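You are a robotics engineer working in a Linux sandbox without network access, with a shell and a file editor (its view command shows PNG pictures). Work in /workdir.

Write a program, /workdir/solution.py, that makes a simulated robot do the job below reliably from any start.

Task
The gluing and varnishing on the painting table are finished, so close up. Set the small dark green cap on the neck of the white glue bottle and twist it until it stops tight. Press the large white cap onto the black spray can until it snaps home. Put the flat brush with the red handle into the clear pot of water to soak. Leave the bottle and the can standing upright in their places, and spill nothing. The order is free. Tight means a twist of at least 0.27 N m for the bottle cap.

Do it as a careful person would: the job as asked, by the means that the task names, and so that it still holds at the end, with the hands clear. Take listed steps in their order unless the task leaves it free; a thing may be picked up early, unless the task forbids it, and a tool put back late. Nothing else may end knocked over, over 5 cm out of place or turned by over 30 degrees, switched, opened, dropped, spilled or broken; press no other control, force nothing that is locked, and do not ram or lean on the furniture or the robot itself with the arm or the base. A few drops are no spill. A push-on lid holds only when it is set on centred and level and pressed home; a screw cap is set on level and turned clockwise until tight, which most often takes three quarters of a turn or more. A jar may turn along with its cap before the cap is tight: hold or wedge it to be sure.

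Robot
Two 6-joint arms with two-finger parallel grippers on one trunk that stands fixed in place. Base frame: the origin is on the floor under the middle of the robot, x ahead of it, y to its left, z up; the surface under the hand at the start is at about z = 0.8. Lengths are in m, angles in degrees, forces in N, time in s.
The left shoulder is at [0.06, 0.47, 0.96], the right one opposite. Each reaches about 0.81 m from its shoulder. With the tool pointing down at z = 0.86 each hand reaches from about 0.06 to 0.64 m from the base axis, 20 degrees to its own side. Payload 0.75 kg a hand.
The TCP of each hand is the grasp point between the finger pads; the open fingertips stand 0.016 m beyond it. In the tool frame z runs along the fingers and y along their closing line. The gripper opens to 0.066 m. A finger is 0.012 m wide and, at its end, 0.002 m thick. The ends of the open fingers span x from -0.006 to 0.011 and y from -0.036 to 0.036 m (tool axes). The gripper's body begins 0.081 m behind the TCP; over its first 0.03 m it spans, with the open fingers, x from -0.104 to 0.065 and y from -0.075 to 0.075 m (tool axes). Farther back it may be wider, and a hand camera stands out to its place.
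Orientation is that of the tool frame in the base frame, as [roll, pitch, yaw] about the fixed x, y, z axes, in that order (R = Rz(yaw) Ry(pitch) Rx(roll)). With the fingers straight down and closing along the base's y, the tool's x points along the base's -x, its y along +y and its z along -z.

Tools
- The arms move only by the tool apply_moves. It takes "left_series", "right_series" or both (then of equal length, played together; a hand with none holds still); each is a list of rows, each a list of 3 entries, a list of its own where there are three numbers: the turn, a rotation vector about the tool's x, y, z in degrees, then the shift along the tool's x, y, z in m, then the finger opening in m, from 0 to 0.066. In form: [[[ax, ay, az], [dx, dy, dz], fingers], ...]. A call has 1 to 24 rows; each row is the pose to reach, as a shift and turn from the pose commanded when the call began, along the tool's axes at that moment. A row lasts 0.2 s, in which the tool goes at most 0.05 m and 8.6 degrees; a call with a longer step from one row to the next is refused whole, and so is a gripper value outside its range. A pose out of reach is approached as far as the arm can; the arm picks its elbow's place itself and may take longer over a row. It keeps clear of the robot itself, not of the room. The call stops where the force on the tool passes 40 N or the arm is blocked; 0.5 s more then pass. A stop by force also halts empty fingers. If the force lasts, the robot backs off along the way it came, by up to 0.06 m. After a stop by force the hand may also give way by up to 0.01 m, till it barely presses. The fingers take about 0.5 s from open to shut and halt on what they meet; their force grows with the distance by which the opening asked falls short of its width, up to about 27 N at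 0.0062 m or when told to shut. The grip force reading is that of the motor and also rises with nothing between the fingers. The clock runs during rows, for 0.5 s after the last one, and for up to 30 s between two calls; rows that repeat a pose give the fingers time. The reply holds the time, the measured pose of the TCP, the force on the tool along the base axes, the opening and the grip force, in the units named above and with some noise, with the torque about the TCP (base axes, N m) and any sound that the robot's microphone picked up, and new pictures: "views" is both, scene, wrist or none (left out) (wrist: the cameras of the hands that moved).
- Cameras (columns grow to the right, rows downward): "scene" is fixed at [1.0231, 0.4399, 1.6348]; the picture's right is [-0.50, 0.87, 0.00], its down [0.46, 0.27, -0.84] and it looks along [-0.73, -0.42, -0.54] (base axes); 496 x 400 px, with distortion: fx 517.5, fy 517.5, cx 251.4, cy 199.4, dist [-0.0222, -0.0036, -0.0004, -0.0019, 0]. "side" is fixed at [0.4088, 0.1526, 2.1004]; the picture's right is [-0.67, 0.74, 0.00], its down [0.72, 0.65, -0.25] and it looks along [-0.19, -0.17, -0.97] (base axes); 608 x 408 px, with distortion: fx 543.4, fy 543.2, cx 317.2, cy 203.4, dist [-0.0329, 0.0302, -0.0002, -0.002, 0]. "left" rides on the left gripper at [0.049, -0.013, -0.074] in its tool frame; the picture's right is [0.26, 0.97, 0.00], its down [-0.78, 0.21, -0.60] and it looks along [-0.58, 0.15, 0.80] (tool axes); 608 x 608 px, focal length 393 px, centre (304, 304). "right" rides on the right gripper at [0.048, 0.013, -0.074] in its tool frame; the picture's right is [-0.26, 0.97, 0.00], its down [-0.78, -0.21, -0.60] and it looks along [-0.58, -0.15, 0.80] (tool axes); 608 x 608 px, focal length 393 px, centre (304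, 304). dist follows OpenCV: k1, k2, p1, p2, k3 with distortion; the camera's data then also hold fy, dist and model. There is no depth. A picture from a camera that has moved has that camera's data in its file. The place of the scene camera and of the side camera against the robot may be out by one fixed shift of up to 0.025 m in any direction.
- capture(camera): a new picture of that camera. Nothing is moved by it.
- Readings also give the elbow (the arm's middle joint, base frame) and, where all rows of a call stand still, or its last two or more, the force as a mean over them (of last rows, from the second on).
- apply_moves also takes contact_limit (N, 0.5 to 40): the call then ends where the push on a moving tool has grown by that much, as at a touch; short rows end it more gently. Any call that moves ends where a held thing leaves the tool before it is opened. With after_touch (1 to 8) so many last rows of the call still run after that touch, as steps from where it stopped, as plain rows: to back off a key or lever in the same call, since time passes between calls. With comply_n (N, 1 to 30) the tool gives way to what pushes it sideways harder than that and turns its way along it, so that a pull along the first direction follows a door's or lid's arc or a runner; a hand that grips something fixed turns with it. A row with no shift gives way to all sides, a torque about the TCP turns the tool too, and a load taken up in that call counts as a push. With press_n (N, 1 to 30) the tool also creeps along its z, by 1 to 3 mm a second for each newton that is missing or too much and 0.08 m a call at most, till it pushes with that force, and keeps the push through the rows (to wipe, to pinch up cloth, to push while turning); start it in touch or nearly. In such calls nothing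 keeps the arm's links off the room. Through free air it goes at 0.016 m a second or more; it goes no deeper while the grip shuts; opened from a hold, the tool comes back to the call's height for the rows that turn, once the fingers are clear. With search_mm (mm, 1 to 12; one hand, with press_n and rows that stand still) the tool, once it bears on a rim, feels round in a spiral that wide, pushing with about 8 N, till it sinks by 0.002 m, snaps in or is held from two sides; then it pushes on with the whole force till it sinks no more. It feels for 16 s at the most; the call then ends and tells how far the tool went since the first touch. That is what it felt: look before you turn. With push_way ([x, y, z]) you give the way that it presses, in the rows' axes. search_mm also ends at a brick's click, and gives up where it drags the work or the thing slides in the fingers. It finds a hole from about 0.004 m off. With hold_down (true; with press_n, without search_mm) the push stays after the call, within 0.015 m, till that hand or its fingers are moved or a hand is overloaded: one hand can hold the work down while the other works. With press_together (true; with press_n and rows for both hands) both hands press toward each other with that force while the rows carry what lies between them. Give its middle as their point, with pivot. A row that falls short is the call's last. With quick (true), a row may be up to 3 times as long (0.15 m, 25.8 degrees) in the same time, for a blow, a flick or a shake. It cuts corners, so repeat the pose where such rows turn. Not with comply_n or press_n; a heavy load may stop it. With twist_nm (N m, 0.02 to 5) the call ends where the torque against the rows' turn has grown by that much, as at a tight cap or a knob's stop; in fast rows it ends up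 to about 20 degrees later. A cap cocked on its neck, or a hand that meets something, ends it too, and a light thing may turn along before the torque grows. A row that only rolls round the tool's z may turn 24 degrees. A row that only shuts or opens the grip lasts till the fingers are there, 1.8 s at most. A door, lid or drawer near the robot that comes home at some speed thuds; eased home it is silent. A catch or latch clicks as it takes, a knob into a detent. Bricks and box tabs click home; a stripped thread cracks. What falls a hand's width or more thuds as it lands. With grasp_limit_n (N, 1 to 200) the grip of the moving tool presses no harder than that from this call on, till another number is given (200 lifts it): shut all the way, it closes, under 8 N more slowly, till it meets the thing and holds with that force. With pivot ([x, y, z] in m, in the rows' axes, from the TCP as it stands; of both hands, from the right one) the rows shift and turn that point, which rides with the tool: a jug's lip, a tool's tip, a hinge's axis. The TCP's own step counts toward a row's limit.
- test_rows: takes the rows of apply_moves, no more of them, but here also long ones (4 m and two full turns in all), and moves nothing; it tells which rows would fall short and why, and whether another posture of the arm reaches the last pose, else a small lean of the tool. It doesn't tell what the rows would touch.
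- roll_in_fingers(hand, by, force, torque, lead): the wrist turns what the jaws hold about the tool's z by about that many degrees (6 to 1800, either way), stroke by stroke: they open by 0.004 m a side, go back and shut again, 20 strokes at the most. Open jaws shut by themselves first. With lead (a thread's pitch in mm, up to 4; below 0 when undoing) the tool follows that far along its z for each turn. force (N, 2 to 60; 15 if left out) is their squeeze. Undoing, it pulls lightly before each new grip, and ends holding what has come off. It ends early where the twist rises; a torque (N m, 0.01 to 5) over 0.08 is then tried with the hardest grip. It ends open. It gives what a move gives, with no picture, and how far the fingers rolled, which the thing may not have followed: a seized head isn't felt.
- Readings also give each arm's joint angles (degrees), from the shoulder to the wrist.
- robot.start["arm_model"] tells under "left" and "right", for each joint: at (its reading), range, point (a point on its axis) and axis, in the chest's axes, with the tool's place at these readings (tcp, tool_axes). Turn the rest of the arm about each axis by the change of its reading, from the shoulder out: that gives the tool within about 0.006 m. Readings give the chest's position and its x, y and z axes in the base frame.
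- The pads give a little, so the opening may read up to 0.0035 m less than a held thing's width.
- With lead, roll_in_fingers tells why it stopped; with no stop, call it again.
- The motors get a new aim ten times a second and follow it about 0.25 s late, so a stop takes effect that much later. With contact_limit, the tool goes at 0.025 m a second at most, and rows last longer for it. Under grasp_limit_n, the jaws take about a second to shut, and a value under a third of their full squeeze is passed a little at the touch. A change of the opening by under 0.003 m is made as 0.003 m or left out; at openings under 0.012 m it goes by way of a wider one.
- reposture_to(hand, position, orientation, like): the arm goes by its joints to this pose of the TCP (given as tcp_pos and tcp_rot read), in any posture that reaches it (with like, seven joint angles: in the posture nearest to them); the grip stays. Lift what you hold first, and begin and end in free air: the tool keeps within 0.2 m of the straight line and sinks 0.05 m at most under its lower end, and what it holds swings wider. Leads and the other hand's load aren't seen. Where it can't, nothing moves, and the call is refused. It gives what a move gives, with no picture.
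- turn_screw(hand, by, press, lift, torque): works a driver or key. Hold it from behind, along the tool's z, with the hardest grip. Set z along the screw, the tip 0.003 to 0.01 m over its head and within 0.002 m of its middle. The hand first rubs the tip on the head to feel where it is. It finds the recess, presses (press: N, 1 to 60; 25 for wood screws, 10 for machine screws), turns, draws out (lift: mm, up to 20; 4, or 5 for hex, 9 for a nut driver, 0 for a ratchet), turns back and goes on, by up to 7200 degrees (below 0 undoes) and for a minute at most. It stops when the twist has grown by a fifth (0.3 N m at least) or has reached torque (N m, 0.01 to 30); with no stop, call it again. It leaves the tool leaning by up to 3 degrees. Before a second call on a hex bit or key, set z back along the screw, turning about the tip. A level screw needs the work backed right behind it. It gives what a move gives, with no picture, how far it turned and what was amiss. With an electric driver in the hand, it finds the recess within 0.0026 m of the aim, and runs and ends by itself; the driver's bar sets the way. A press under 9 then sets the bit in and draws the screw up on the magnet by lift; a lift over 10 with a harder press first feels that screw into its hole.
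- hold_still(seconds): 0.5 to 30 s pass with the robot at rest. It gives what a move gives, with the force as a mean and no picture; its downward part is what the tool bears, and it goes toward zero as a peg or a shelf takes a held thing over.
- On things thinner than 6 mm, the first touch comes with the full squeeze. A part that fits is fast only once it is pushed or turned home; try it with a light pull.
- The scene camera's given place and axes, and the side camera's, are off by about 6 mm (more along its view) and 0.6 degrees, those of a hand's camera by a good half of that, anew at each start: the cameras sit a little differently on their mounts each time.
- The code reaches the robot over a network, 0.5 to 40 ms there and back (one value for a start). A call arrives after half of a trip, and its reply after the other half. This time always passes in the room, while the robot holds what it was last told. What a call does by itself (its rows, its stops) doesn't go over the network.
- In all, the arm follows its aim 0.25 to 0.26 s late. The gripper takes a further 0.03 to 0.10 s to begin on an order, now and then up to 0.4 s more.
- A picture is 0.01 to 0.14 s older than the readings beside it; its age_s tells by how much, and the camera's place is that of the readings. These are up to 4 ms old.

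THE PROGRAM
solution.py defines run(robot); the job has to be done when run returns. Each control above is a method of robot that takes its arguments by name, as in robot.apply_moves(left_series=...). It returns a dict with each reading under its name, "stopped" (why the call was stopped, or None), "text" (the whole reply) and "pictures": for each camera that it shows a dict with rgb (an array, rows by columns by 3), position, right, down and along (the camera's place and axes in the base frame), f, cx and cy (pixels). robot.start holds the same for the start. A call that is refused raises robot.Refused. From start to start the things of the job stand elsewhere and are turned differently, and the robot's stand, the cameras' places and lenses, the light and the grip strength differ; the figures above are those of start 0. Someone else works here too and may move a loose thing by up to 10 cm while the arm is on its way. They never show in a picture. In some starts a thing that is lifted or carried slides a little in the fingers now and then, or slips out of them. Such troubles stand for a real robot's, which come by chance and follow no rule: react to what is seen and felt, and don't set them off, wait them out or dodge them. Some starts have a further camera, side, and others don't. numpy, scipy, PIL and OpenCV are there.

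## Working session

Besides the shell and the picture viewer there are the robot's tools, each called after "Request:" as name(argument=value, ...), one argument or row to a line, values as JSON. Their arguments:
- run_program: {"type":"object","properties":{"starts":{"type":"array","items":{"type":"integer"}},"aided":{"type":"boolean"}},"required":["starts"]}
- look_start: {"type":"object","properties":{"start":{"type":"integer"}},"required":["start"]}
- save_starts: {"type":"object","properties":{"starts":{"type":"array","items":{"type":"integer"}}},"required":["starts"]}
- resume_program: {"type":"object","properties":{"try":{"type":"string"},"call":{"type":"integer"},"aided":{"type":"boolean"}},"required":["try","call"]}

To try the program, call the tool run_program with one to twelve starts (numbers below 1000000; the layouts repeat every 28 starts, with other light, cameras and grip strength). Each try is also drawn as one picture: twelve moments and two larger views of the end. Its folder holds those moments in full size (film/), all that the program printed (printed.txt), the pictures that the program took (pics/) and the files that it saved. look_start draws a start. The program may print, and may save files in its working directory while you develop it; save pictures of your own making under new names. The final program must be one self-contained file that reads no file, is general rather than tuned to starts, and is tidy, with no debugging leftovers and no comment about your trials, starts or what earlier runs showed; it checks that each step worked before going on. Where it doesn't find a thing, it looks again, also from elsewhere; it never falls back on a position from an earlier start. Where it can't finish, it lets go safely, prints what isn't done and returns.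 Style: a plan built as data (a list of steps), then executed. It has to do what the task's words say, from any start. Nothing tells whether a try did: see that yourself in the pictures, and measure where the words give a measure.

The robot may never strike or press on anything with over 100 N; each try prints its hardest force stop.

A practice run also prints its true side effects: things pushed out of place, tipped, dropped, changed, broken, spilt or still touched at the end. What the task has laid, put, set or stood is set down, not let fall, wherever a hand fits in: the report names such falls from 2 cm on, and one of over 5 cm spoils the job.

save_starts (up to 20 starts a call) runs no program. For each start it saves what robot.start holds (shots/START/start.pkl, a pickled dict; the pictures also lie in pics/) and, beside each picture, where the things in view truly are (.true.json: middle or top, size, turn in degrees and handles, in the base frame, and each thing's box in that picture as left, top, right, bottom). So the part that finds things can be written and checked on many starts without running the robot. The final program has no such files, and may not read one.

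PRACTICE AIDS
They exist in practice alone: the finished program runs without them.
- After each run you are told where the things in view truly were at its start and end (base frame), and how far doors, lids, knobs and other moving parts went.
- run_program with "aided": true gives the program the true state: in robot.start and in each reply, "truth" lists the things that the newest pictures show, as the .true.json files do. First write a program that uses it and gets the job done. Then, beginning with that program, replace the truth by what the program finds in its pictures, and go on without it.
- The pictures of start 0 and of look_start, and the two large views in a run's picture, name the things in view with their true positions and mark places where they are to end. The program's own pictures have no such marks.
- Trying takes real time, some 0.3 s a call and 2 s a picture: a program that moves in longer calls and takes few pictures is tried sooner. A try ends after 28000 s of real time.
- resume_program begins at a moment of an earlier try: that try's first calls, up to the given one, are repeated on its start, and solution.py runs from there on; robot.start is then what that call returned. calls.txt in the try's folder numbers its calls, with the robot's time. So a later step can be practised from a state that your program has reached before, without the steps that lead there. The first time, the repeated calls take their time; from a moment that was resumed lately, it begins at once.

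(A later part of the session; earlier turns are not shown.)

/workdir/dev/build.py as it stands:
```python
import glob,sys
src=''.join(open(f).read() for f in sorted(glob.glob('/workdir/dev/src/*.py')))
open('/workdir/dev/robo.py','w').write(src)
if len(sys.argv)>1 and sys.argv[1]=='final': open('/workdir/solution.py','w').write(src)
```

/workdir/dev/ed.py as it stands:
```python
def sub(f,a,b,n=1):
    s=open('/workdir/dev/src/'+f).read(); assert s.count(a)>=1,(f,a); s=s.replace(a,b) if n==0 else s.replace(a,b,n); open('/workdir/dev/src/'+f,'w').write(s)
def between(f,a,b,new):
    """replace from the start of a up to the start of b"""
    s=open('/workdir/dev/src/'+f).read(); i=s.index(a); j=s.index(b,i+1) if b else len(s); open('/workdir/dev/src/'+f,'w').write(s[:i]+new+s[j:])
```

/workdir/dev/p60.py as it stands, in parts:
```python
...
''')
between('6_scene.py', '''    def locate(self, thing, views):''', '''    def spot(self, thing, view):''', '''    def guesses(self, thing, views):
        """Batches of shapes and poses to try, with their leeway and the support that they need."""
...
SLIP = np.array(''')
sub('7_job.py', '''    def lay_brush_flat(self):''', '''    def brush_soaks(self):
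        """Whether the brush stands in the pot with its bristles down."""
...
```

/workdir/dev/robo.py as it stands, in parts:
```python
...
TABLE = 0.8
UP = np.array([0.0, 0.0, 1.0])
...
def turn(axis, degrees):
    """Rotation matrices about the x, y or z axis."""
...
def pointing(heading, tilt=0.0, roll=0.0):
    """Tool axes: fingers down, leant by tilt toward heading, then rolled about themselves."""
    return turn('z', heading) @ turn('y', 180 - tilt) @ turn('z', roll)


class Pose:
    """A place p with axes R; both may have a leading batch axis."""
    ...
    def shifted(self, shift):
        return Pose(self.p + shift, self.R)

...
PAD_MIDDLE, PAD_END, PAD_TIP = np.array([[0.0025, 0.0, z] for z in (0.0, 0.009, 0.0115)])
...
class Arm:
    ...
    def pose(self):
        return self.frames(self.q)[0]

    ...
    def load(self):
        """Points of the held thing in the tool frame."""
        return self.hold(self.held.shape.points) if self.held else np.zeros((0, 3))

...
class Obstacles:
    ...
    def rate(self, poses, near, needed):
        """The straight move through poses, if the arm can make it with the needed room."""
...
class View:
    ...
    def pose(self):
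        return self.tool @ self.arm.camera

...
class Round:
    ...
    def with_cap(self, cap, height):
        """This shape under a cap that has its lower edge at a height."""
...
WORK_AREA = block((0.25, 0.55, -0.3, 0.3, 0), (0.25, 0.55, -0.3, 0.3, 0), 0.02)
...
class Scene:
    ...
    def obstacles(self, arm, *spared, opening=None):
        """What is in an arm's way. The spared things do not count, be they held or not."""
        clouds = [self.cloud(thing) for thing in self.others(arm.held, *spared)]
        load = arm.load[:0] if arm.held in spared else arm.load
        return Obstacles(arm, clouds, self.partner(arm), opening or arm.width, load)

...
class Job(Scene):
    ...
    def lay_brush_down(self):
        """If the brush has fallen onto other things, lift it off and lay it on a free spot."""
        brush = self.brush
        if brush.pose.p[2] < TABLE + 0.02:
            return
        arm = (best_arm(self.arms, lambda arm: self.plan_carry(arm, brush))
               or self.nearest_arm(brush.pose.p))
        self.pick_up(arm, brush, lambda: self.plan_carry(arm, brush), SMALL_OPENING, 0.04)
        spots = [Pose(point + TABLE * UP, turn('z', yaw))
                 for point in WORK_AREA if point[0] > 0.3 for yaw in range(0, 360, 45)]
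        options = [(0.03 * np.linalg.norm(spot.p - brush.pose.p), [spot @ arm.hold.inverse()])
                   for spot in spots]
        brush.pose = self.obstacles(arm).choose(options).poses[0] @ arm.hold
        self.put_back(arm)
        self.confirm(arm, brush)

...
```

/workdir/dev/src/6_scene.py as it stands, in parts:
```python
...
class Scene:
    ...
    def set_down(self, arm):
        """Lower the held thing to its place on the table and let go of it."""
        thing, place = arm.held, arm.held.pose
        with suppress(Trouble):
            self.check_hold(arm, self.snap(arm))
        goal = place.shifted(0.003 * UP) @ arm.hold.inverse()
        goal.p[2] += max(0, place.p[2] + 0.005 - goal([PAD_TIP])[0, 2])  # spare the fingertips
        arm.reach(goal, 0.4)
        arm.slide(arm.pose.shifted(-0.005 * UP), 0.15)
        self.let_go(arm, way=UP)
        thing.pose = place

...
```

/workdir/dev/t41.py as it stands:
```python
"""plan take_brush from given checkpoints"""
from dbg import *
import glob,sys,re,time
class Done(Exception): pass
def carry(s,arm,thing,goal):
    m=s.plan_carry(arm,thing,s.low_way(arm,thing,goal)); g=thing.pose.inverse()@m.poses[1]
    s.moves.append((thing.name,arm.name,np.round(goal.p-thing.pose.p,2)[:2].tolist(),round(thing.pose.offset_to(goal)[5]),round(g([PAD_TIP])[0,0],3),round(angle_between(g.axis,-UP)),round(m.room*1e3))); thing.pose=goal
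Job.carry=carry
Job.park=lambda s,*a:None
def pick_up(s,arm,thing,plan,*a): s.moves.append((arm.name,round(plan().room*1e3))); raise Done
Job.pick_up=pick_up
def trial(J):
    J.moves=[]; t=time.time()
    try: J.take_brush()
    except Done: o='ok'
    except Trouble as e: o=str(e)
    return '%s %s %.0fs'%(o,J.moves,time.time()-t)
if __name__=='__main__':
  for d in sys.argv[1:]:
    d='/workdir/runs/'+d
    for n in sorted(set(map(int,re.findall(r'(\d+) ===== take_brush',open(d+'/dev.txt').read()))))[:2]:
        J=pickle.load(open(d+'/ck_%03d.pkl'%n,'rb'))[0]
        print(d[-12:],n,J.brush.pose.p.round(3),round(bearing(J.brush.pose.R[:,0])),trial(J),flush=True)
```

```bash
cd /workdir/runs; for s in 0 1 2 3 4 5; do echo "#### $s"; sed -n '/DROPPED/,$p' 062_start$s/dev.txt | grep -E "DROPPED|LOCATE brush|=====|!!!|hold brush|locate brush|jaws|put the" | cut -c1-200 | head -26; done
```

```text
#### 0
 60 DROPPED kind 2 ([0.373, -0.111, 0.896], 105.0, 72)
 60 !!!!! Trouble('test drop')
 60 ===== make_safe 140.1
 96 LOCATE brush 14 True sup 0.51 p [0.375, -0.1145, 0.898] moved [103.2, -61.8, 95.5] err [2.0, -3.5]
 96 put the brush into the pot True
#### 1
 97 DROPPED kind 1 ([0.314, 0.009, 0.873], 177.0, 48)
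 97 !!!!! Trouble('test drop')
 97 ===== make_safe 227.7
135 LOCATE brush 14 True sup 0.57 p [0.3192, 0.0096, 0.8741] moved [76.9, 45.2, 73.4] err [5.2, 0.6]
135 ===== park 303.6
135 ===== lay_brush_down 303.6
136 jaws left 0.048 -> 0.048 at [0.2693, 0.3472, 1.1553]
139 locate brush 1 True sup 0.54 p [0.3174, 0.0101, 0.8751] moved [-1.8, 0.5, 1.0] err [3.4, 1.1]
144 locate brush 1 True sup 0.51 p [0.3175, 0.0104, 0.8762] moved [0.1, 0.2, 1.1] err [3.5, 1.4]
148 jaws left 0.0 -> 0.0125 at [0.3205, 0.0073, 0.9041]
151 hold brush sup 0.66 p [-12.4, -0.6, 24.9] change [-1.1, 0.3, -0.9] [-0.1, 1.2, 0.2] w 0.0125 truth ([0.314, 0.009, 0.913], 177.0, 48)
155 hold brush sup 0.69 p [-12.5, -0.5, 24.6] change [-0.0, 0.1, -0.3] [-0.4, -0.0, 0.0] w 0.0125 truth ([0.313, 0.038, 0.851], 44.0, 7)
163 jaws left 0.048 -> 0.0478 at [0.2895, 0.0239, 0.8193]
167 locate brush 1 True sup 0.7 p [0.3094, 0.0436, 0.8017] moved [3.2, 3.6, 1.7] err [-0.6, 0.6]
167 ===== lay_brush_flat 370.4
167 ===== take_brush 370.4
170 locate brush 1 True sup 0.66 p [0.309, 0.0428, 0.8009] moved [-0.4, -0.8, -0.8] err [-1.0, -0.2]
173 locate brush 1 True sup 0.87 p [0.3094, 0.0436, 0.8032] moved [0.4, 0.8, 2.3] err [-0.6, 0.6]
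183 jaws left 0.0 -> 0.0155 at [0.274, 0.0063, 0.8168]
186 hold brush sup 0.84 p [42.7, -1.2, 29.6] change [-1.0, -0.6, -0.7] [0.3, -0.0, -1.0] w 0.0155 truth ([0.31, 0.042, 0.845], 47.0, 0)
186 ===== dip_brush 398.7
189 hold brush sup 0.84 p [42.8, -1.2, 29.2] change [0.1, -0.0, -0.4] [-0.2, -0.0, -0.1] w 0.0155 truth ([0.261, 0.023, 1.073], 121.0, 46)
193 hold brush sup 0.85 p [43.0, -1.2, 28.6] change [0.2, 0.0, -0.6] [-0.1, 0.4, 0.0] w 0.0155 truth ([0.426, -0.023, 1.028], 121.0, 70)
198 jaws left 0.048 -> 0.0485 at [0.4201, -0.0136, 0.9523]
201 put the brush into the pot True
#### 2
 99 DROPPED kind 0 ([0.42, -0.024, 0.924], 45.0, 1)
 99 !!!!! Trouble('test drop')
 99 ===== make_safe 229.1
136 LOCATE brush 14 True sup 0.62 p [0.4233, -0.0249, 0.9192] moved [81.5, 16.9, 117.6] err [3.3, -0.9]
136 ===== park 302.2
136 ===== lay_brush_down 302.2
137 jaws right 0.048 -> 0.0476 at [0.272, -0.3482, 1.1548]
139 locate brush 1 True sup 0.53 p [0.4221, -0.0241, 0.9216] moved [-1.2, 0.8, 2.4] err [2.1, -0.1]
143 locate brush 1 True sup 0.61 p [0.4221, -0.0246, 0.9219] moved [0.0, -0.5, 0.3] err [2.1, -0.6]
147 jaws right 0.0 -> 0.0156 at [0.3825, -0.0623, 0.9367]
150 hold brush sup 0.7 p [-39.4, -0.0, 37.8] change [0.8, 0.4, -2.1] [0.4, -0.0, 0.8] w 0.0156 truth ([0.419, -0.024, 0.966], 45.0, 1)
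153 hold brush sup 0.81 p [-37.6, 0.5, 37.4] change [1.8, 0.5, -0.4] [-0.0, 2.4, 0.1] w 0.0156 truth ([0.383, -0.062, 0.848], -44.0, 7)
158 jaws right 0.048 -> 0.0473 at [0.347, -0.0191, 0.819]
162 locate brush 1 True sup 0.77 p [0.3855, -0.0657, 0.8009] moved [4.2, -5.7, 0.9] err [4.5, 1.3]
162 ===== lay_brush_flat 357.6
162 ===== take_brush 357.6
164 locate brush 1 True sup 0.77 p [0.3851, -0.0659, 0.7999] moved [-0.4, -0.2, -1.0] err [4.1, 1.1]
167 locate brush 1 True sup 0.76 p [0.3858, -0.0661, 0.801] moved [0.7, -0.2, 1.1] err [4.8, 0.9]
174 jaws right 0.0 -> 0.0153 at [0.3385, -0.0166, 0.8185]
177 hold brush sup 0.85 p [-51.9, -0.3, 46.6] change [-1.6, 1.9, -2.9] [-0.2, -3.5, -0.4] w 0.0153 truth ([0.381, -0.067, 0.817], -45.0, 1)
180 hold brush sup 0.86 p [-52.1, 0.1, 46.1] change [-0.2, 0.4, -0.5] [0.0, -0.4, -0.3] w 0.0153 truth ([0.381, -0.067, 0.815], -45.0, 3)
183 hold brush sup 0.84 p [-52.1, 0.2, 46.1] change [-0.0, 0.1, -0.0] [0.1, -0.0, -0.2] w 0.0153 truth ([0.375, -0.068, 0.816], -46.0, 3)
185 hold brush sup 0.84 p [-52.2, 0.2, 46.3] change [-0.1, -0.0, 0.2] [0.1, -0.0, -0.1] w 0.0153 truth ([0.366, -0.068, 0.813], -46.0, 3)
187 hold brush sup 0.84 p [-52.3, 0.2, 46.3] change [-0.0, -0.0, 0.1] [0.1, -0.0, -0.1] w 0.0153 truth ([0.361, -0.069, 0.813], -46.0, 3)
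188 hold brush sup 0.84 p [-52.2, 0.2, 46.3] change [0.0, -0.0, -0.0] [0.1, -0.0, -0.1] w 0.0153 truth ([0.36, -0.069, 0.813], -46.0, 3)
193 jaws right 0.048 -> 0.0481 at [0.319, -0.0171, 0.8191]
#### 3
 61 DROPPED kind 1 ([0.342, -0.11, 0.872], -148.0, 47)
 61 !!!!! Trouble('test drop')
 61 ===== make_safe 136.9
 96 LOCATE brush 14 True sup 0.65 p [0.3481, -0.1108, 0.8716] moved [31.9, 33.0, 68.6] err [6.1, -0.8]
 96 ===== park 207.3
 96 ===== lay_brush_down 207.3
 97 jaws right 0.048 -> 0.0477 at [0.2748, -0.3475, 1.1527]
101 locate brush 1 True sup 0.69 p [0.3474, -0.1108, 0.8744] moved [-0.7, 0.0, 2.7] err [5.4, -0.8]
106 locate brush 1 True sup 0.66 p [0.3477, -0.1112, 0.8756] moved [0.3, -0.4, 1.2] err [5.7, -1.2]
114 jaws right 0.0 -> 0.0126 at [0.3509, -0.111, 0.9037]
117 hold brush sup 0.76 p [-12.9, 0.1, 26.8] change [-2.0, 0.7, 0.6] [0.2, 0.9, -0.1] w 0.0126 truth ([0.341, -0.11, 0.912], -147.0, 47)
120 hold brush sup 0.78 p [-12.8, 0.2, 27.0] change [0.1, 0.1, 0.2] [0.1, 0.0, -0.1] w 0.0126 truth ([0.327, -0.109, 0.847], 91.0, 2)
125 !!!!! Trouble('stopped in row 1 (right hand): the force on the tool passed its limit at 43 N (the readings are from after the stop); the commanded pose is now the measured one')
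125 ===== make_safe 272.3
126 jaws right 0.048 -> 0.0477 at [0.3198, -0.144, 0.8194]
167 LOCATE brush 14 True sup 0.64 p [0.3261, -0.1152, 0.8001] moved [1.3, 4.2, -3.4] err [2.1, -3.2]
167 ===== park 356.1
167 ===== lay_brush_down 356.1
167 ===== lay_brush_flat 356.1
167 ===== take_brush 356.1
170 locate brush 1 True sup 0.7 p [0.3257, -0.1156, 0.8018] moved [-0.4, -0.4, 1.8] err [1.7, -3.6]
173 locate brush 1 True sup 0.69 p [0.3264, -0.1147, 0.8022] moved [0.7, 0.9, 0.3] err [2.4, -2.7]
180 jaws right 0.0 -> 0.0155 at [0.3281, -0.1603, 0.8187]
183 hold brush sup 0.81 p [-30.5, 0.8, 33.3] change [6.3, -0.9, 1.7] [0.1, 9.0, -0.4] w 0.0155 truth ([0.325, -0.111, 0.839], 91.0, 7)
183 ===== dip_brush 379.1
186 hold brush sup 0.72 p [-28.6, 0.1, 36.0] change [1.9, -0.7, 2.8] [0.5, 3.4, 0.6] w 0.0155 truth ([0.3, -0.04, 1.055], -146.0, 72)
#### 4
 58 DROPPED kind 0 ([0.433, -0.109, 0.924], -30.0, 1)
 58 !!!!! Trouble('test drop')
 58 ===== make_safe 131.9
 94 LOCATE brush 14 True sup 0.61 p [0.4321, -0.1052, 0.9197] moved [141.4, -75.2, 118.1] err [-0.9, 3.8]
 94 ===== park 206.4
 94 ===== lay_brush_down 206.4
 95 jaws right 0.048 -> 0.0479 at [0.2724, -0.3471, 1.1574]
 97 locate brush 1 True sup 0.47 p [0.4332, -0.1041, 0.9214] moved [1.1, 1.1, 1.7] err [0.2, 4.9]
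100 locate brush 1 True sup 0.57 p [0.4323, -0.1041, 0.9224] moved [-0.8, -0.0, 1.0] err [-0.7, 4.9]
110 jaws right 0.0 -> 0.0154 at [0.3866, -0.0797, 0.9384]
115 hold brush sup 0.55 p [-40.4, -1.8, 47.7] change [-4.0, -0.9, 7.4] [0.7, -0.6, 1.6] w 0.0154 truth ([0.432, -0.108, 0.967], -31.0, 2)
117 hold brush sup 0.71 p [-38.8, -1.4, 44.9] change [1.6, 0.5, -2.8] [-0.3, 0.0, -0.3] w 0.0154 truth ([0.415, -0.04, 0.851], 2.0, 7)
120 jaws right 0.048 -> 0.0476 at [0.3638, -0.0415, 0.8185]
123 locate brush 1 True sup 0.7 p [0.4151, -0.0403, 0.8035] moved [-3.7, -0.3, 3.5] err [-1.9, 2.7]
123 ===== lay_brush_flat 266.0
123 ===== take_brush 266.0
127 locate brush 1 True sup 0.8 p [0.4153, -0.0416, 0.8019] moved [0.2, -1.3, -1.6] err [-1.7, 1.4]
130 locate brush 1 True sup 0.78 p [0.4154, -0.0414, 0.8014] moved [0.1, 0.2, -0.6] err [-1.6, 1.6]
137 jaws right 0.0 -> 0.0157 at [0.3609, -0.043, 0.8143]
140 hold brush sup 0.88 p [42.9, 0.8, 35.4] change [2.3, -0.3, -3.1] [0.1, 2.9, -0.1] w 0.0157 truth ([0.419, -0.044, 0.848], 2.0, 3)
140 ===== dip_brush 292.4
143 hold brush sup 0.9 p [43.9, 1.2, 33.4] change [1.0, 0.4, -2.0] [-0.2, 2.0, 0.3] w 0.0157 truth ([0.336, -0.096, 1.069], -138.0, 47)
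147 hold brush sup 0.92 p [43.8, 1.1, 34.3] change [-0.0, -0.1, 0.9] [-0.1, 0.4, 0.0] w 0.0157 truth ([0.485, -0.106, 1.025], -138.0, 74)
151 jaws right 0.048 -> 0.0479 at [0.4764, -0.1071, 0.9543]
153 put the brush into the pot True
#### 5
```

```bash
cd /workdir/runs; grep -E "^ ?(11[4-9]|12[0-9]) " 062_start3/dev.txt | cut -c1-230; cd ../dev; python - <<'EOF'
import pickle,glob,numpy as np
d='/workdir/runs/062_start3/'
print(glob.glob(d+'*.pkl'))
L=pickle.load(open(d+'log.pkl','rb'))
print(type(L), len(L))
for i,l in enumerate(L):
    if 116<=i<=127: print(i,{k:l[k] for k in l if k in('time_s','right_tcp_pos','right_wrist_force','right_gripper_width','right_joint angles')}, (l.get('text') or '')[:0])
EOF
```

```text
114 jaws right 0.0 -> 0.0126 at [0.3509, -0.111, 0.9037]
116 reach right [0.3509, -0.111, 0.9437] calls 2 err [0.4, -0.5, -0.2] [-0.1, -0.2, -0.2] q [52.0, 13.0, 98.0, -4.0, 53.0, -159.0]
117 hold brush sup 0.76 p [-12.9, 0.1, 26.8] change [-2.0, 0.7, 0.6] [0.2, 0.9, -0.1] w 0.0126 truth ([0.341, -0.11, 0.912], -147.0, 47)
120 hold brush sup 0.78 p [-12.8, 0.2, 27.0] change [0.1, 0.1, 0.2] [0.1, 0.0, -0.1] w 0.0126 truth ([0.327, -0.109, 0.847], 91.0, 2)
123 reach right [0.3253, -0.1449, 0.8195] calls 3 err [-1.2, -0.4, -1.6] [0.1, -0.5, -0.0] q [40.0, 19.0, 121.0, 55.0, 29.0, -97.0]
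125    >> apply_moves ['stopped in row 1 (right hand): the force on the tool passed its limit at 43 N (the readings are from after the stop); the commanded pose is now the measured one']
125 !!!!! Trouble('stopped in row 1 (right hand): the force on the tool passed its limit at 43 N (the readings are from after the stop); the commanded pose is now the measured one')
125 ===== make_safe 272.3
126 jaws right 0.048 -> 0.0477 at [0.3198, -0.144, 0.8194]
129 reach right [0.3206, -0.1741, 0.8712] calls 3 err [2.4, 2.2, 0.4] [-0.1, 0.1, -0.2] q [36.0, 9.0, 124.0, 46.0, 37.0, -91.0]
['/workdir/runs/062_start3/ck_167.pkl', '/workdir/runs/062_start3/ck_183.pkl', '/workdir/runs/062_start3/views_167.pkl', '/workdir/runs/062_start3/ck_125.pkl', '/workdir/runs/062_start3/ck_033.pkl', '/workdir/runs/062_start3/ck_000.pkl', '/workdir/runs/062_start3/log.pkl', '/workdir/runs/062_start3/ck_051.pkl', '/workdir/runs/062_start3/ck_061.pkl', '/workdir/runs/062_start3/ck_096.pkl', '/workdir/runs/062_start3/views_096.pkl']
<class 'list'> 206
116 {'time_s': 256.4, 'right_tcp_pos': [0.3474, -0.1077, 0.9457], 'right_wrist_force': [-0.4, 0.4, -8.6], 'right_gripper_width': 0.0126, 'right_joint angles': [51.9, 12.3, 0.0, 97.9, -0.8, 52.6, -160.6]} 
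117 {} 
118 {'time_s': 262.8, 'right_tcp_pos': [0.3282, -0.133, 0.9819], 'right_wrist_force': [11.8, 10.6, 1.5], 'right_gripper_width': 0.0126, 'right_joint angles': [41.7, 2.8, 0.0, 107.0, 27.7, 52.1, -85.3]} 
119 {'time_s': 266.3, 'right_tcp_pos': [0.3328, -0.1396, 0.8672], 'right_wrist_force': [3.5, 0.9, 6.0], 'right_gripper_width': 0.0126, 'right_joint angles': [39.2, 13.5, 0.0, 119.5, 49.4, 33.5, -88.3]} 
120 {} 
121 {'time_s': 268.9, 'right_tcp_pos': [0.3309, -0.1434, 0.8263], 'right_wrist_force': [3.2, 0.5, 7.0], 'right_gripper_width': 0.0125, 'right_joint angles': [39.3, 18.8, 0.0, 121.5, 57.1, 28.9, -97.2]} 
122 {'time_s': 269.9, 'right_tcp_pos': [0.3311, -0.143, 0.826], 'right_wrist_force': [-0.8, 0.3, 9.8], 'right_gripper_width': 0.0125, 'right_joint angles': [39.3, 18.8, 0.0, 121.6, 58.1, 28.6, -98.1]} 
123 {'time_s': 270.6, 'right_tcp_pos': [0.3308, -0.1435, 0.826], 'right_wrist_force': [-7.7, -3.8, 9.2], 'right_gripper_width': 0.0125, 'right_joint angles': [39.1, 18.9, 0.0, 121.6, 58.3, 29.1, -98.6]} 
124 {'time_s': 271.5, 'right_tcp_pos': [0.3304, -0.1433, 0.8242], 'right_wrist_force': [-4.6, -4.6, 17.4], 'right_gripper_width': 0.0126, 'right_joint angles': [39.1, 19.2, 0.0, 121.6, 58.7, 29.1, -99.0]} 
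125 {'time_s': 272.3, 'right_tcp_pos': [0.3244, -0.1414, 0.8246], 'right_wrist_force': [-0.6, -0.1, 2.5], 'right_gripper_width': 0.0298, 'right_joint angles': [39.6, 19.0, 0.0, 121.8, 58.3, 29.8, -98.8]} 
126 {'time_s': 273.7, 'right_tcp_pos': [0.3249, -0.1426, 0.8239], 'right_wrist_force': [-0.1, -2.3, 0.4], 'right_gripper_width': 0.0477, 'right_joint angles': [39.5, 19.0, 0.0, 121.7, 57.8, 29.7, -98.0]} 
127 {'time_s': 276.6, 'right_tcp_pos': [0.3268, -0.1691, 0.8804], 'right_wrist_force': [11.1, 9.3, -5.8], 'right_gripper_width': 0.0477, 'right_joint angles': [35.2, 8.8, 0.0, 123.5, 49.7, 37.3, -92.0]} 
```

```bash
cd /workdir/dev; python - <<'EOF'
from ed import *
sub('6_scene.py','place.p[2] + 0.005 - goal([PAD_TIP])','place.p[2] + 0.007 - goal([PAD_TIP])')
EOF
python build.py; cd ../runs; grep capture 061_start242/calls.txt | awk '{printf "%s@%s ",$1,$2}'; echo; ls 061_start242/pics | grep png | tr '\n' ' '
```

```text
3@6.9 5@10.0 7@12.1 9@15.3 11@18.4 15@30.2 17@33.5 19@38.6 21@41.6 23@43.7 25@47.0 27@50.0 31@61.8 33@65.3 35@96.5 38@99.8 44@106.2 46@111.3 49@115.7 61@137.1 66@152.9 70@156.6 79@165.1 82@167.3 85@169.9 87@171.6 89@173.2 90@173.7 97@182.2 101@195.4 104@198.5 113@207.8 116@218.7 121@225.6 130@241.4 134@262.0 138@264.8 147@273.4 149@275.0 152@277.6 155@280.6 159@284.4 162@287.5 164@289.3 165@290.0 172@297.6 175@305.8 178@308.1 190@319.6 193@328.3 197@331.8 410@617.3 417@632.3 423@637.7 433@653.5 437@656.6 470@703.1 478@726.1 482@729.1 489@735.7 491@737.1 494@739.6 496@742.0 500@745.8 503@749.0 505@751.0 506@751.9 514@760.8 
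000_left.png 000_right.png 000_scene.png 000_side.png 004_left.png 006_left.png 009_left.png 011_left.png 014_left.png 020_left.png 022_left.png 025_right.png 027_right.png 030_right.png 032_right.png 035_right.png 041_right.png 043_right.png 046_right.png 049_right.png 056_right.png 059_right.png 062_right.png 077_right.png 084_right.png 088_right.png 098_right.png 101_right.png 105_right.png 107_right.png 109_right.png 110_right.png 118_right.png 123_right.png 126_right.png 136_right.png 140_right.png 145_right.png 155_right.png 161_left.png 165_left.png 174_left.png 176_left.png 180_left.png 183_left.png 187_left.png 190_left.png 192_left.png 193_left.png 201_left.png 204_left.png 208_left.png 220_left.png 224_left.png 228_left.png 453_left.png 460_right.png 466_right.png 477_left.png 481_left.png 515_left.png 524_left.png 528_left.png 535_left.png 537_left.png 540_left.png 542_left.png 546_left.png 549_left.png 551_left.png 552_left.png 561_left.png 
```

View /workdir/runs/061_start242/film.png

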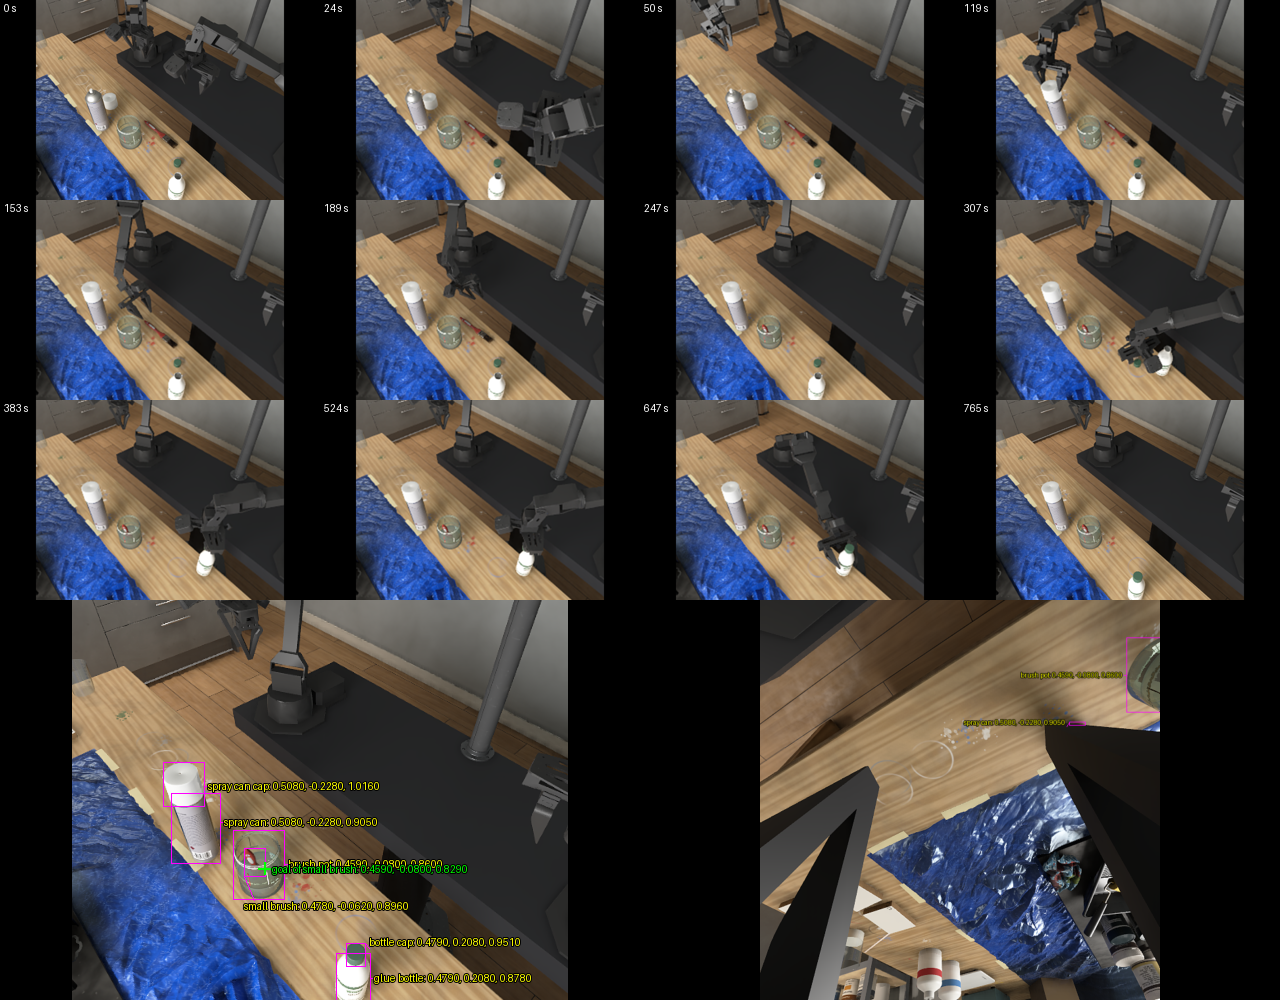

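```bash
cd /workdir/dev; python - <<'EOF'
from ed import *
sub('7_job.py','''        spots = [Pose(point + TABLE * UP, turn('z', yaw))
                 for point in WORK_AREA if point[0] > 0.3 for yaw in range(0, 360, 45)]
''','''        spots = [Pose(point + TABLE * UP, turn('z', yaw)) for yaw in range(0, 360, 45)
                 for point in WORK_AREA if point[0] > self.table_edge + 0.11]
''')
EOF
python build.py; awk 'length>100' robo.py; python -c "import robo"; echo "3 3 3 3 0 3" > kinds.txt; cmp e9.py ../solution.py
```

```text
(no output)
```

Request:
run_program(
  starts=[18,7,8,9,10,11],
  aided=true,
)

```text
start 18: the program ran to its end; ended at 304 s after 168 calls; force stops 0; side effects: none; picture: runs/063_start18/film.png
truly, at the start (base frame, m): glue bottle middle [0.477, 0.208, 0.878], turned 145.0 degrees; spray can middle [0.508, -0.228, 0.905], turned 54.0 degrees; small brush middle [0.347, -0.024, 0.805], turned 94.0 degrees; brush pot middle [0.459, -0.08, 0.86], turned 106.0 degrees; spray nozzle middle [0.508, -0.228, 1.022], slid to -0.0 (shut 0.0, open 0.003); spray can cap middle [0.41, -0.31, 0.827], turned -90.0 degrees; bottle cap middle [0.39, 0.13, 0.809], turned -90.0 degrees
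truly, at the end (base frame, m): glue bottle middle [0.477, 0.208, 0.878], turned 145.0 degrees; spray can middle [0.508, -0.228, 0.905], turned 54.0 degrees; small brush middle [0.479, -0.064, 0.896], turned -135.0 degrees; brush pot middle [0.459, -0.08, 0.86], turned 106.0 degrees; spray nozzle middle [0.508, -0.228, 1.022], slid to -0.0 (shut 0.0, open 0.003); spray can cap middle [0.41, -0.31, 0.827], turned -90.0 degrees; bottle cap middle [0.39, 0.13, 0.809], turned -90.0 degrees
truly, parts that move: spray nozzle slides from 0 (shut) to 3 (open) mm: -0 at the start, -0 to -0 on the way, -0 at the end
Trouble while trying to put the brush into the pot: the right hand has no room to work.

start 7: the program ran to its end; ended at 402 s after 167 calls; force stops 0; side effects: none; picture: runs/063_start7/film.png
truly, at the start (base frame, m): glue bottle middle [0.417, 0.104, 0.878], turned 108.0 degrees; spray can middle [0.46, -0.264, 0.905], turned -170.0 degrees; small brush middle [0.369, -0.005, 0.805], turned 10.0 degrees; brush pot middle [0.426, -0.129, 0.86], turned -170.0 degrees; spray nozzle middle [0.46, -0.264, 1.022], slid to -0.0 (shut 0.0, open 0.003); spray can cap middle [0.36, -0.31, 0.827], turned -90.0 degrees; bottle cap middle [0.34, 0.13, 0.809], turned -90.0 degrees
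truly, at the end (base frame, m): glue bottle middle [0.417, 0.104, 0.878], turned 108.0 degrees; spray can middle [0.46, -0.264, 0.905], turned -170.0 degrees; small brush middle [0.42, -0.242, 0.805], turned -125.0 degrees; brush pot middle [0.426, -0.129, 0.86], turned -170.0 degrees; spray nozzle middle [0.46, -0.264, 1.022], slid to -0.0 (shut 0.0, open 0.003); spray can cap middle [0.325, -0.409, 0.827], turned -23.0 degrees; bottle cap middle [0.34, 0.13, 0.809], turned -90.0 degrees
truly, parts that move: spray nozzle slides from 0 (shut) to 3 (open) mm: -0 at the start, -0 to -0 on the way, -0 at the end
Trouble while trying to put the brush into the pot: test drop.
Trouble while trying to put the brush into the pot: did not find the brush.
Trouble while trying to put the brush into the pot: the right hand has no room to work.
Trouble while trying to put the brush into the pot: the right hand has no room to work.

start 8: the program ran to its end; ended at 378 s after 163 calls; force stops 0; side effects: none; picture: runs/063_start8/film.png
truly, at the start (base frame, m): glue bottle middle [0.391, 0.112, 0.878], turned -96.0 degrees; spray can middle [0.463, -0.127, 0.905], turned -136.0 degrees; small brush middle [0.321, -0.095, 0.805], turned -110.0 degrees; brush pot middle [0.446, -0.002, 0.86], turned 99.0 degrees; spray nozzle middle [0.463, -0.127, 1.022], slid to -0.0 (shut 0.0, open 0.003); bottle cap middle [0.34, 0.18, 0.809], turned -90.0 degrees; spray can cap middle [0.36, -0.26, 0.827], turned -90.0 degrees
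truly, at the end (base frame, m): glue bottle middle [0.391, 0.112, 0.878], turned -96.0 degrees; spray can middle [0.463, -0.127, 0.905], turned -136.0 degrees; small brush middle [0.443, -0.005, 0.931], turned -99.0 degrees; brush pot middle [0.446, -0.002, 0.86], turned 99.0 degrees; spray nozzle middle [0.463, -0.127, 1.022], slid to -0.0 (shut 0.0, open 0.003); spray can cap middle [0.36, -0.26, 0.827], turned -90.0 degrees; bottle cap middle [0.34, 0.18, 0.809], turned -90.0 degrees
truly, parts that move: spray nozzle slides from 0 (shut) to 3 (open) mm: -0 at the start, -0 to -0 on the way, -0 at the end
Trouble while trying to put the brush into the pot: test drop.
Trouble while trying to put the brush into the pot: the left hand has no room to work.
Trouble while trying to put the brush into the pot: the left hand has no room to work.
Trouble while trying to put the brush into the pot: the left hand has no room to work.

start 9: the program ran to its end; ended at 394 s after 159 calls; force stops 0; side effects: none; picture: runs/063_start9/film.png
truly, at the start (base frame, m): glue bottle middle [0.509, 0.113, 0.878], turned 15.0 degrees; spray can middle [0.516, -0.231, 0.905], turned 49.0 degrees; small brush middle [0.333, -0.093, 0.805], turned -84.0 degrees; brush pot middle [0.473, -0.041, 0.86], turned -121.0 degrees; spray nozzle middle [0.516, -0.231, 1.022], slid to -0.0 (shut 0.0, open 0.003); spray can cap middle [0.41, -0.26, 0.827], turned -90.0 degrees; bottle cap middle [0.39, 0.18, 0.809], turned -90.0 degrees
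truly, at the end (base frame, m): glue bottle middle [0.509, 0.113, 0.878], turned 15.0 degrees; spray can middle [0.516, -0.231, 0.905], turned 49.0 degrees; small brush middle [0.458, -0.238, 0.805], turned 74.0 degrees; brush pot middle [0.473, -0.041, 0.86], turned -121.0 degrees; spray nozzle middle [0.516, -0.231, 1.022], slid to -0.0 (shut 0.0, open 0.003); spray can cap middle [0.369, -0.301, 0.827], turned -100.0 degrees; bottle cap middle [0.39, 0.18, 0.809], turned -90.0 degrees
truly, parts that move: spray nozzle slides from 0 (shut) to 3 (open) mm: -0 at the start, -0 to -0 on the way, -0 at the end
Trouble while trying to put the brush into the pot: test drop.
Trouble while trying to put the brush into the pot: the right hand has no room to work.
Trouble while trying to put the brush into the pot: the right hand has no room to work.
Trouble while trying to put the brush into the pot: the right hand has no room to work.

start 10: the program ran to its end; ended at 404 s after 167 calls; force stops 0; side effects: none; picture: runs/063_start10/film.png
truly, at the start (base frame, m): glue bottle middle [0.459, 0.201, 0.878], turned 26.0 degrees; spray can middle [0.451, -0.19, 0.905], turned 46.0 degrees; small brush middle [0.276, -0.118, 0.805], turned 81.0 degrees; brush pot middle [0.384, 0.086, 0.86], turned -95.0 degrees; spray nozzle middle [0.451, -0.19, 1.022], slid to -0.0 (shut 0.0, open 0.003); spray can cap middle [0.36, -0.21, 0.827], turned -90.0 degrees; bottle cap middle [0.34, 0.23, 0.809], turned -90.0 degrees
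truly, at the end (base frame, m): glue bottle middle [0.459, 0.201, 0.878], turned 26.0 degrees; spray can middle [0.451, -0.19, 0.905], turned 46.0 degrees; small brush middle [0.516, 0.037, 0.811], turned -161.0 degrees; brush pot middle [0.384, 0.086, 0.86], turned -95.0 degrees; spray nozzle middle [0.451, -0.19, 1.022], slid to -0.0 (shut 0.0, open 0.003); spray can cap middle [0.36, -0.21, 0.827], turned -90.0 degrees; bottle cap middle [0.34, 0.23, 0.809], turned -90.0 degrees
truly, parts that move: spray nozzle slides from 0 (shut) to 3 (open) mm: -0 at the start, -0 to -0 on the way, -0 at the end
Trouble while trying to put the brush into the pot: test drop.
Trouble while trying to put the brush into the pot: the left hand has no room to work.
Trouble while trying to put the brush into the pot: the left hand has no room to work.
Trouble while trying to put the brush into the pot: the left hand has no room to work.

start 11: the program ran to its end; ended at 312 s after 152 calls; force stops 0; side effects: none; picture: runs/063_start11/film.png
truly, at the start (base frame, m): glue bottle middle [0.355, 0.193, 0.878], turned 19.0 degrees; spray can middle [0.413, -0.203, 0.905], turned -23.0 degrees; small brush middle [0.278, -0.104, 0.805], turned 73.0 degrees; brush pot middle [0.392, 0.005, 0.86], turned -116.0 degrees; spray nozzle middle [0.413, -0.203, 1.022], slid to -0.0 (shut 0.0, open 0.003); spray can cap middle [0.31, -0.26, 0.827], turned -90.0 degrees; bottle cap middle [0.29, 0.18, 0.809], turned -90.0 degrees
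truly, at the end (base frame, m): glue bottle middle [0.355, 0.193, 0.878], turned 19.0 degrees; spray can middle [0.413, -0.203, 0.905], turned -23.0 degrees; small brush middle [0.399, 0.026, 0.893], turned -103.0 degrees; brush pot middle [0.392, 0.005, 0.86], turned -116.0 degrees; spray nozzle middle [0.413, -0.203, 1.022], slid to -0.0 (shut 0.0, open 0.003); bottle cap middle [0.29, 0.18, 0.809], turned -90.0 degrees; spray can cap middle [0.31, -0.26, 0.827], turned -90.0 degrees
truly, parts that move: spray nozzle slides from 0 (shut) to 3 (open) mm: -0 at the start, -0 to -0 on the way, -0 at the end
Trouble while trying to put the brush into the pot: test drop.
```

```bash
cd /workdir/runs; for s in 7 8 9 10 11; do echo "#### $s"; sed -n '/DROPPED/,$p' 063_start$s/dev.txt | grep -E "DROPPED|LOCATE brush|=====|!!!|hold brush|locate brush|put the" | grep -v "===== park\|make_safe" | cut -c1-170 | head -9; ls 063_start$s/*.pkl | sed 's/.*\///' | tr '\n' ' '; echo; done
```

```text
#### 7
 63 DROPPED kind 3 ([0.42, -0.242, 0.805], -125.0, 180)
 63 !!!!! Trouble('test drop')
 98 LOCATE brush 14 False sup 0.0 p None moved None err None
134 LOCATE brush 14 True sup 0.54 p [0.4208, -0.2376, 0.8004] moved [55.5, -236.4, -2.4] err [0.8, 4.4]
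134 ===== lay_brush_down 307.0
134 ===== lay_brush_flat 307.0
134 ===== take_brush 307.0
135 !!!!! Trouble('the right hand has no room to work')
167 LOCATE brush 14 True sup 0.5 p [0.4201, -0.2375, 0.8028] moved [-0.7, 0.2, 2.4] err [0.1, 4.5]
ck_000.pkl ck_033.pkl ck_054.pkl ck_063.pkl ck_098.pkl ck_134.pkl ck_135.pkl ck_167.pkl log.pkl views_098.pkl views_134.pkl views_167.pkl 
#### 8
 58 DROPPED kind 3 ([0.443, -0.005, 0.931], -99.0, 90)
 58 !!!!! Trouble('test drop')
 94 LOCATE brush 14 True sup 0.64 p [0.4466, -0.0023, 0.9302] moved [126.7, 91.2, 130.8] err [3.6, 2.7]
 94 ===== lay_brush_down 205.9
 95 !!!!! Trouble('the left hand has no room to work')
131 LOCATE brush 14 True sup 0.6 p [0.4465, -0.0006, 0.9311] moved [-0.1, 1.7, 0.9] err [3.5, 4.4]
131 ===== lay_brush_down 307.5
131 !!!!! Trouble('the left hand has no room to work')
163 LOCATE brush 14 True sup 0.63 p [0.4467, -0.001, 0.9301] moved [0.2, -0.3, -1.0] err [3.7, 4.0]
ck_000.pkl ck_033.pkl ck_050.pkl ck_058.pkl ck_094.pkl ck_095.pkl ck_131.pkl ck_163.pkl log.pkl views_094.pkl views_131.pkl views_163.pkl 
#### 9
 55 DROPPED kind 3 ([0.458, -0.238, 0.805], 74.0, 180)
 55 !!!!! Trouble('test drop')
 90 LOCATE brush 14 True sup 0.56 p [0.4558, -0.2393, 0.8021] moved [122.2, -147.4, 0.9] err [-2.2, -1.3]
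 90 ===== lay_brush_down 201.2
 90 ===== lay_brush_flat 201.2
 90 ===== take_brush 201.2
 91 !!!!! Trouble('the right hand has no room to work')
127 LOCATE brush 14 True sup 0.6 p [0.4569, -0.2387, 0.8007] moved [1.1, 0.6, -1.4] err [-1.1, -0.7]
127 ===== lay_brush_down 301.6
ck_000.pkl ck_033.pkl ck_047.pkl ck_055.pkl ck_090.pkl ck_091.pkl ck_127.pkl ck_159.pkl log.pkl views_090.pkl views_127.pkl views_159.pkl 
#### 10
 62 DROPPED kind 3 ([0.516, 0.037, 0.811], -161.0, 173)
 62 !!!!! Trouble('test drop')
 98 LOCATE brush 14 True sup 0.62 p [0.5128, 0.0357, 0.8082] moved [242.3, 153.3, 7.3] err [-3.2, -1.3]
 98 ===== lay_brush_down 211.9
 98 ===== lay_brush_flat 211.9
 98 ===== take_brush 211.9
 99 !!!!! Trouble('the left hand has no room to work')
135 LOCATE brush 14 True sup 0.69 p [0.5135, 0.036, 0.8077] moved [0.7, 0.3, -0.5] err [-2.5, -1.0]
135 ===== lay_brush_down 312.4
ck_000.pkl ck_033.pkl ck_048.pkl ck_062.pkl ck_098.pkl ck_099.pkl ck_135.pkl ck_167.pkl log.pkl views_098.pkl views_135.pkl views_167.pkl 
#### 11
 57 DROPPED kind 0 ([0.378, -0.015, 0.925], 76.0, 3)
 57 !!!!! Trouble('test drop')
 92 LOCATE brush 14 True sup 0.66 p [0.3804, -0.0236, 0.921] moved [103.3, 86.1, 117.6] err [2.4, -8.6]
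 92 ===== lay_brush_down 199.6
 95 locate brush 1 True sup 0.66 p [0.3792, -0.0264, 0.9235] moved [-1.3, -2.8, 2.5] err [1.2, -11.4]
 99 locate brush 1 True sup 0.65 p [0.3792, -0.0268, 0.924] moved [-0.0, -0.3, 0.5] err [1.2, -11.8]
109 hold brush sup 0.72 p [-36.6, 0.9, 39.3] change [1.6, -0.1, -0.7] [0.1, -0.0, 0.1] w 0.0153 truth ([0.379, -0.015, 0.964], 77.0, 3)
112 hold brush sup 0.81 p [-36.7, 0.9, 39.3] change [-0.1, 0.1, 0.1] [-0.1, 0.0, 0.0] w 0.0153 truth ([0.329, -0.05, 0.846], -43.0, 10)
118 locate brush 1 True sup 0.76 p [0.3292, -0.0627, 0.8018] moved [4.2, -2.7, 1.8] err [0.2, -6.7]
ck_000.pkl ck_033.pkl ck_050.pkl ck_057.pkl ck_092.pkl ck_118.pkl ck_133.pkl log.pkl views_092.pkl 
```

```bash
cd /workdir/dev; export OMP_NUM_THREADS=1; cat > t61.py <<'EOF'
from t41 import *
for s,n in ((7,134),(9,90),(10,98)):
    J=pickle.load(open('/workdir/runs/063_start%d/ck_%03d.pkl'%(s,n),'rb'))[0]
    del J.things['can cap']; J.can.shape=J.can.shape.with_cap(SHAPES['can cap'],CAN_RIM)
    b=J.brush
    for arm in J.arms:
        ob=J.obstacles(arm,b,opening=SMALL_OPENING); res=[]
        for x in CARRYING_PLACES+(-0.08,0.075):
          for tilt in range(-60,61,15):
            for roll in (0,180):
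              for side in (0,12,-12):
                g=Pose([x,0,0.005],turn('x',side)@pointing(0,tilt,roll))@Pose(-PAD_TIP)
                m=ob.rate([(b.pose@g).shifted(0.025*UP),b.pose@g],None,0.003)
                if m: res.append((round(m.room*1e3),x,tilt,roll,side))
        print(s,arm.name,'side0',sorted([r for r in res if r[4]==0])[::-1][:5],'any',sorted(res)[::-1][:3])
    print(s,trial(J),flush=True)
EOF
timeout 400 python t61.py
```

```text
7 left side0 [] any []
7 right side0 [(29, 0.075, -30, 0, 0), (21, 0.075, -45, 180, 0), (21, 0.055, -45, 180, 0), (18, 0.055, -30, 0, 0), (12, 0.075, -15, 0, 0)] any [(29, 0.075, -30, 0, 0), (24, 0.075, -30, 0, -12), (21, 0.075, -45, 180, 0)]
7 ok [('brush', 'right', [-0.1, -0.08], 0, np.float64(0.055), 30, 18), ('right', 26)] 2s
9 left side0 [] any []
9 right side0 [(36, -0.08, 15, 180, 0), (35, -0.08, 30, 180, 0), (34, -0.065, 30, 180, 0), (33, -0.05, 30, 180, 0), (31, -0.065, 45, 0, 0)] any [(36, -0.08, 15, 180, 0), (35, -0.08, 30, 180, 0), (34, -0.065, 30, 180, 0)]
9 ok [('right', 29)] 1s
10 left side0 [] any [(23, -0.05, -30, 180, 12), (20, -0.065, -30, 180, 12), (18, -0.08, -30, 180, 12)]
10 right side0 [] any [(18, -0.02, -30, 180, -12), (17, -0.02, -30, 0, -12)]
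10 the left hand has no room to work [] 31s
```

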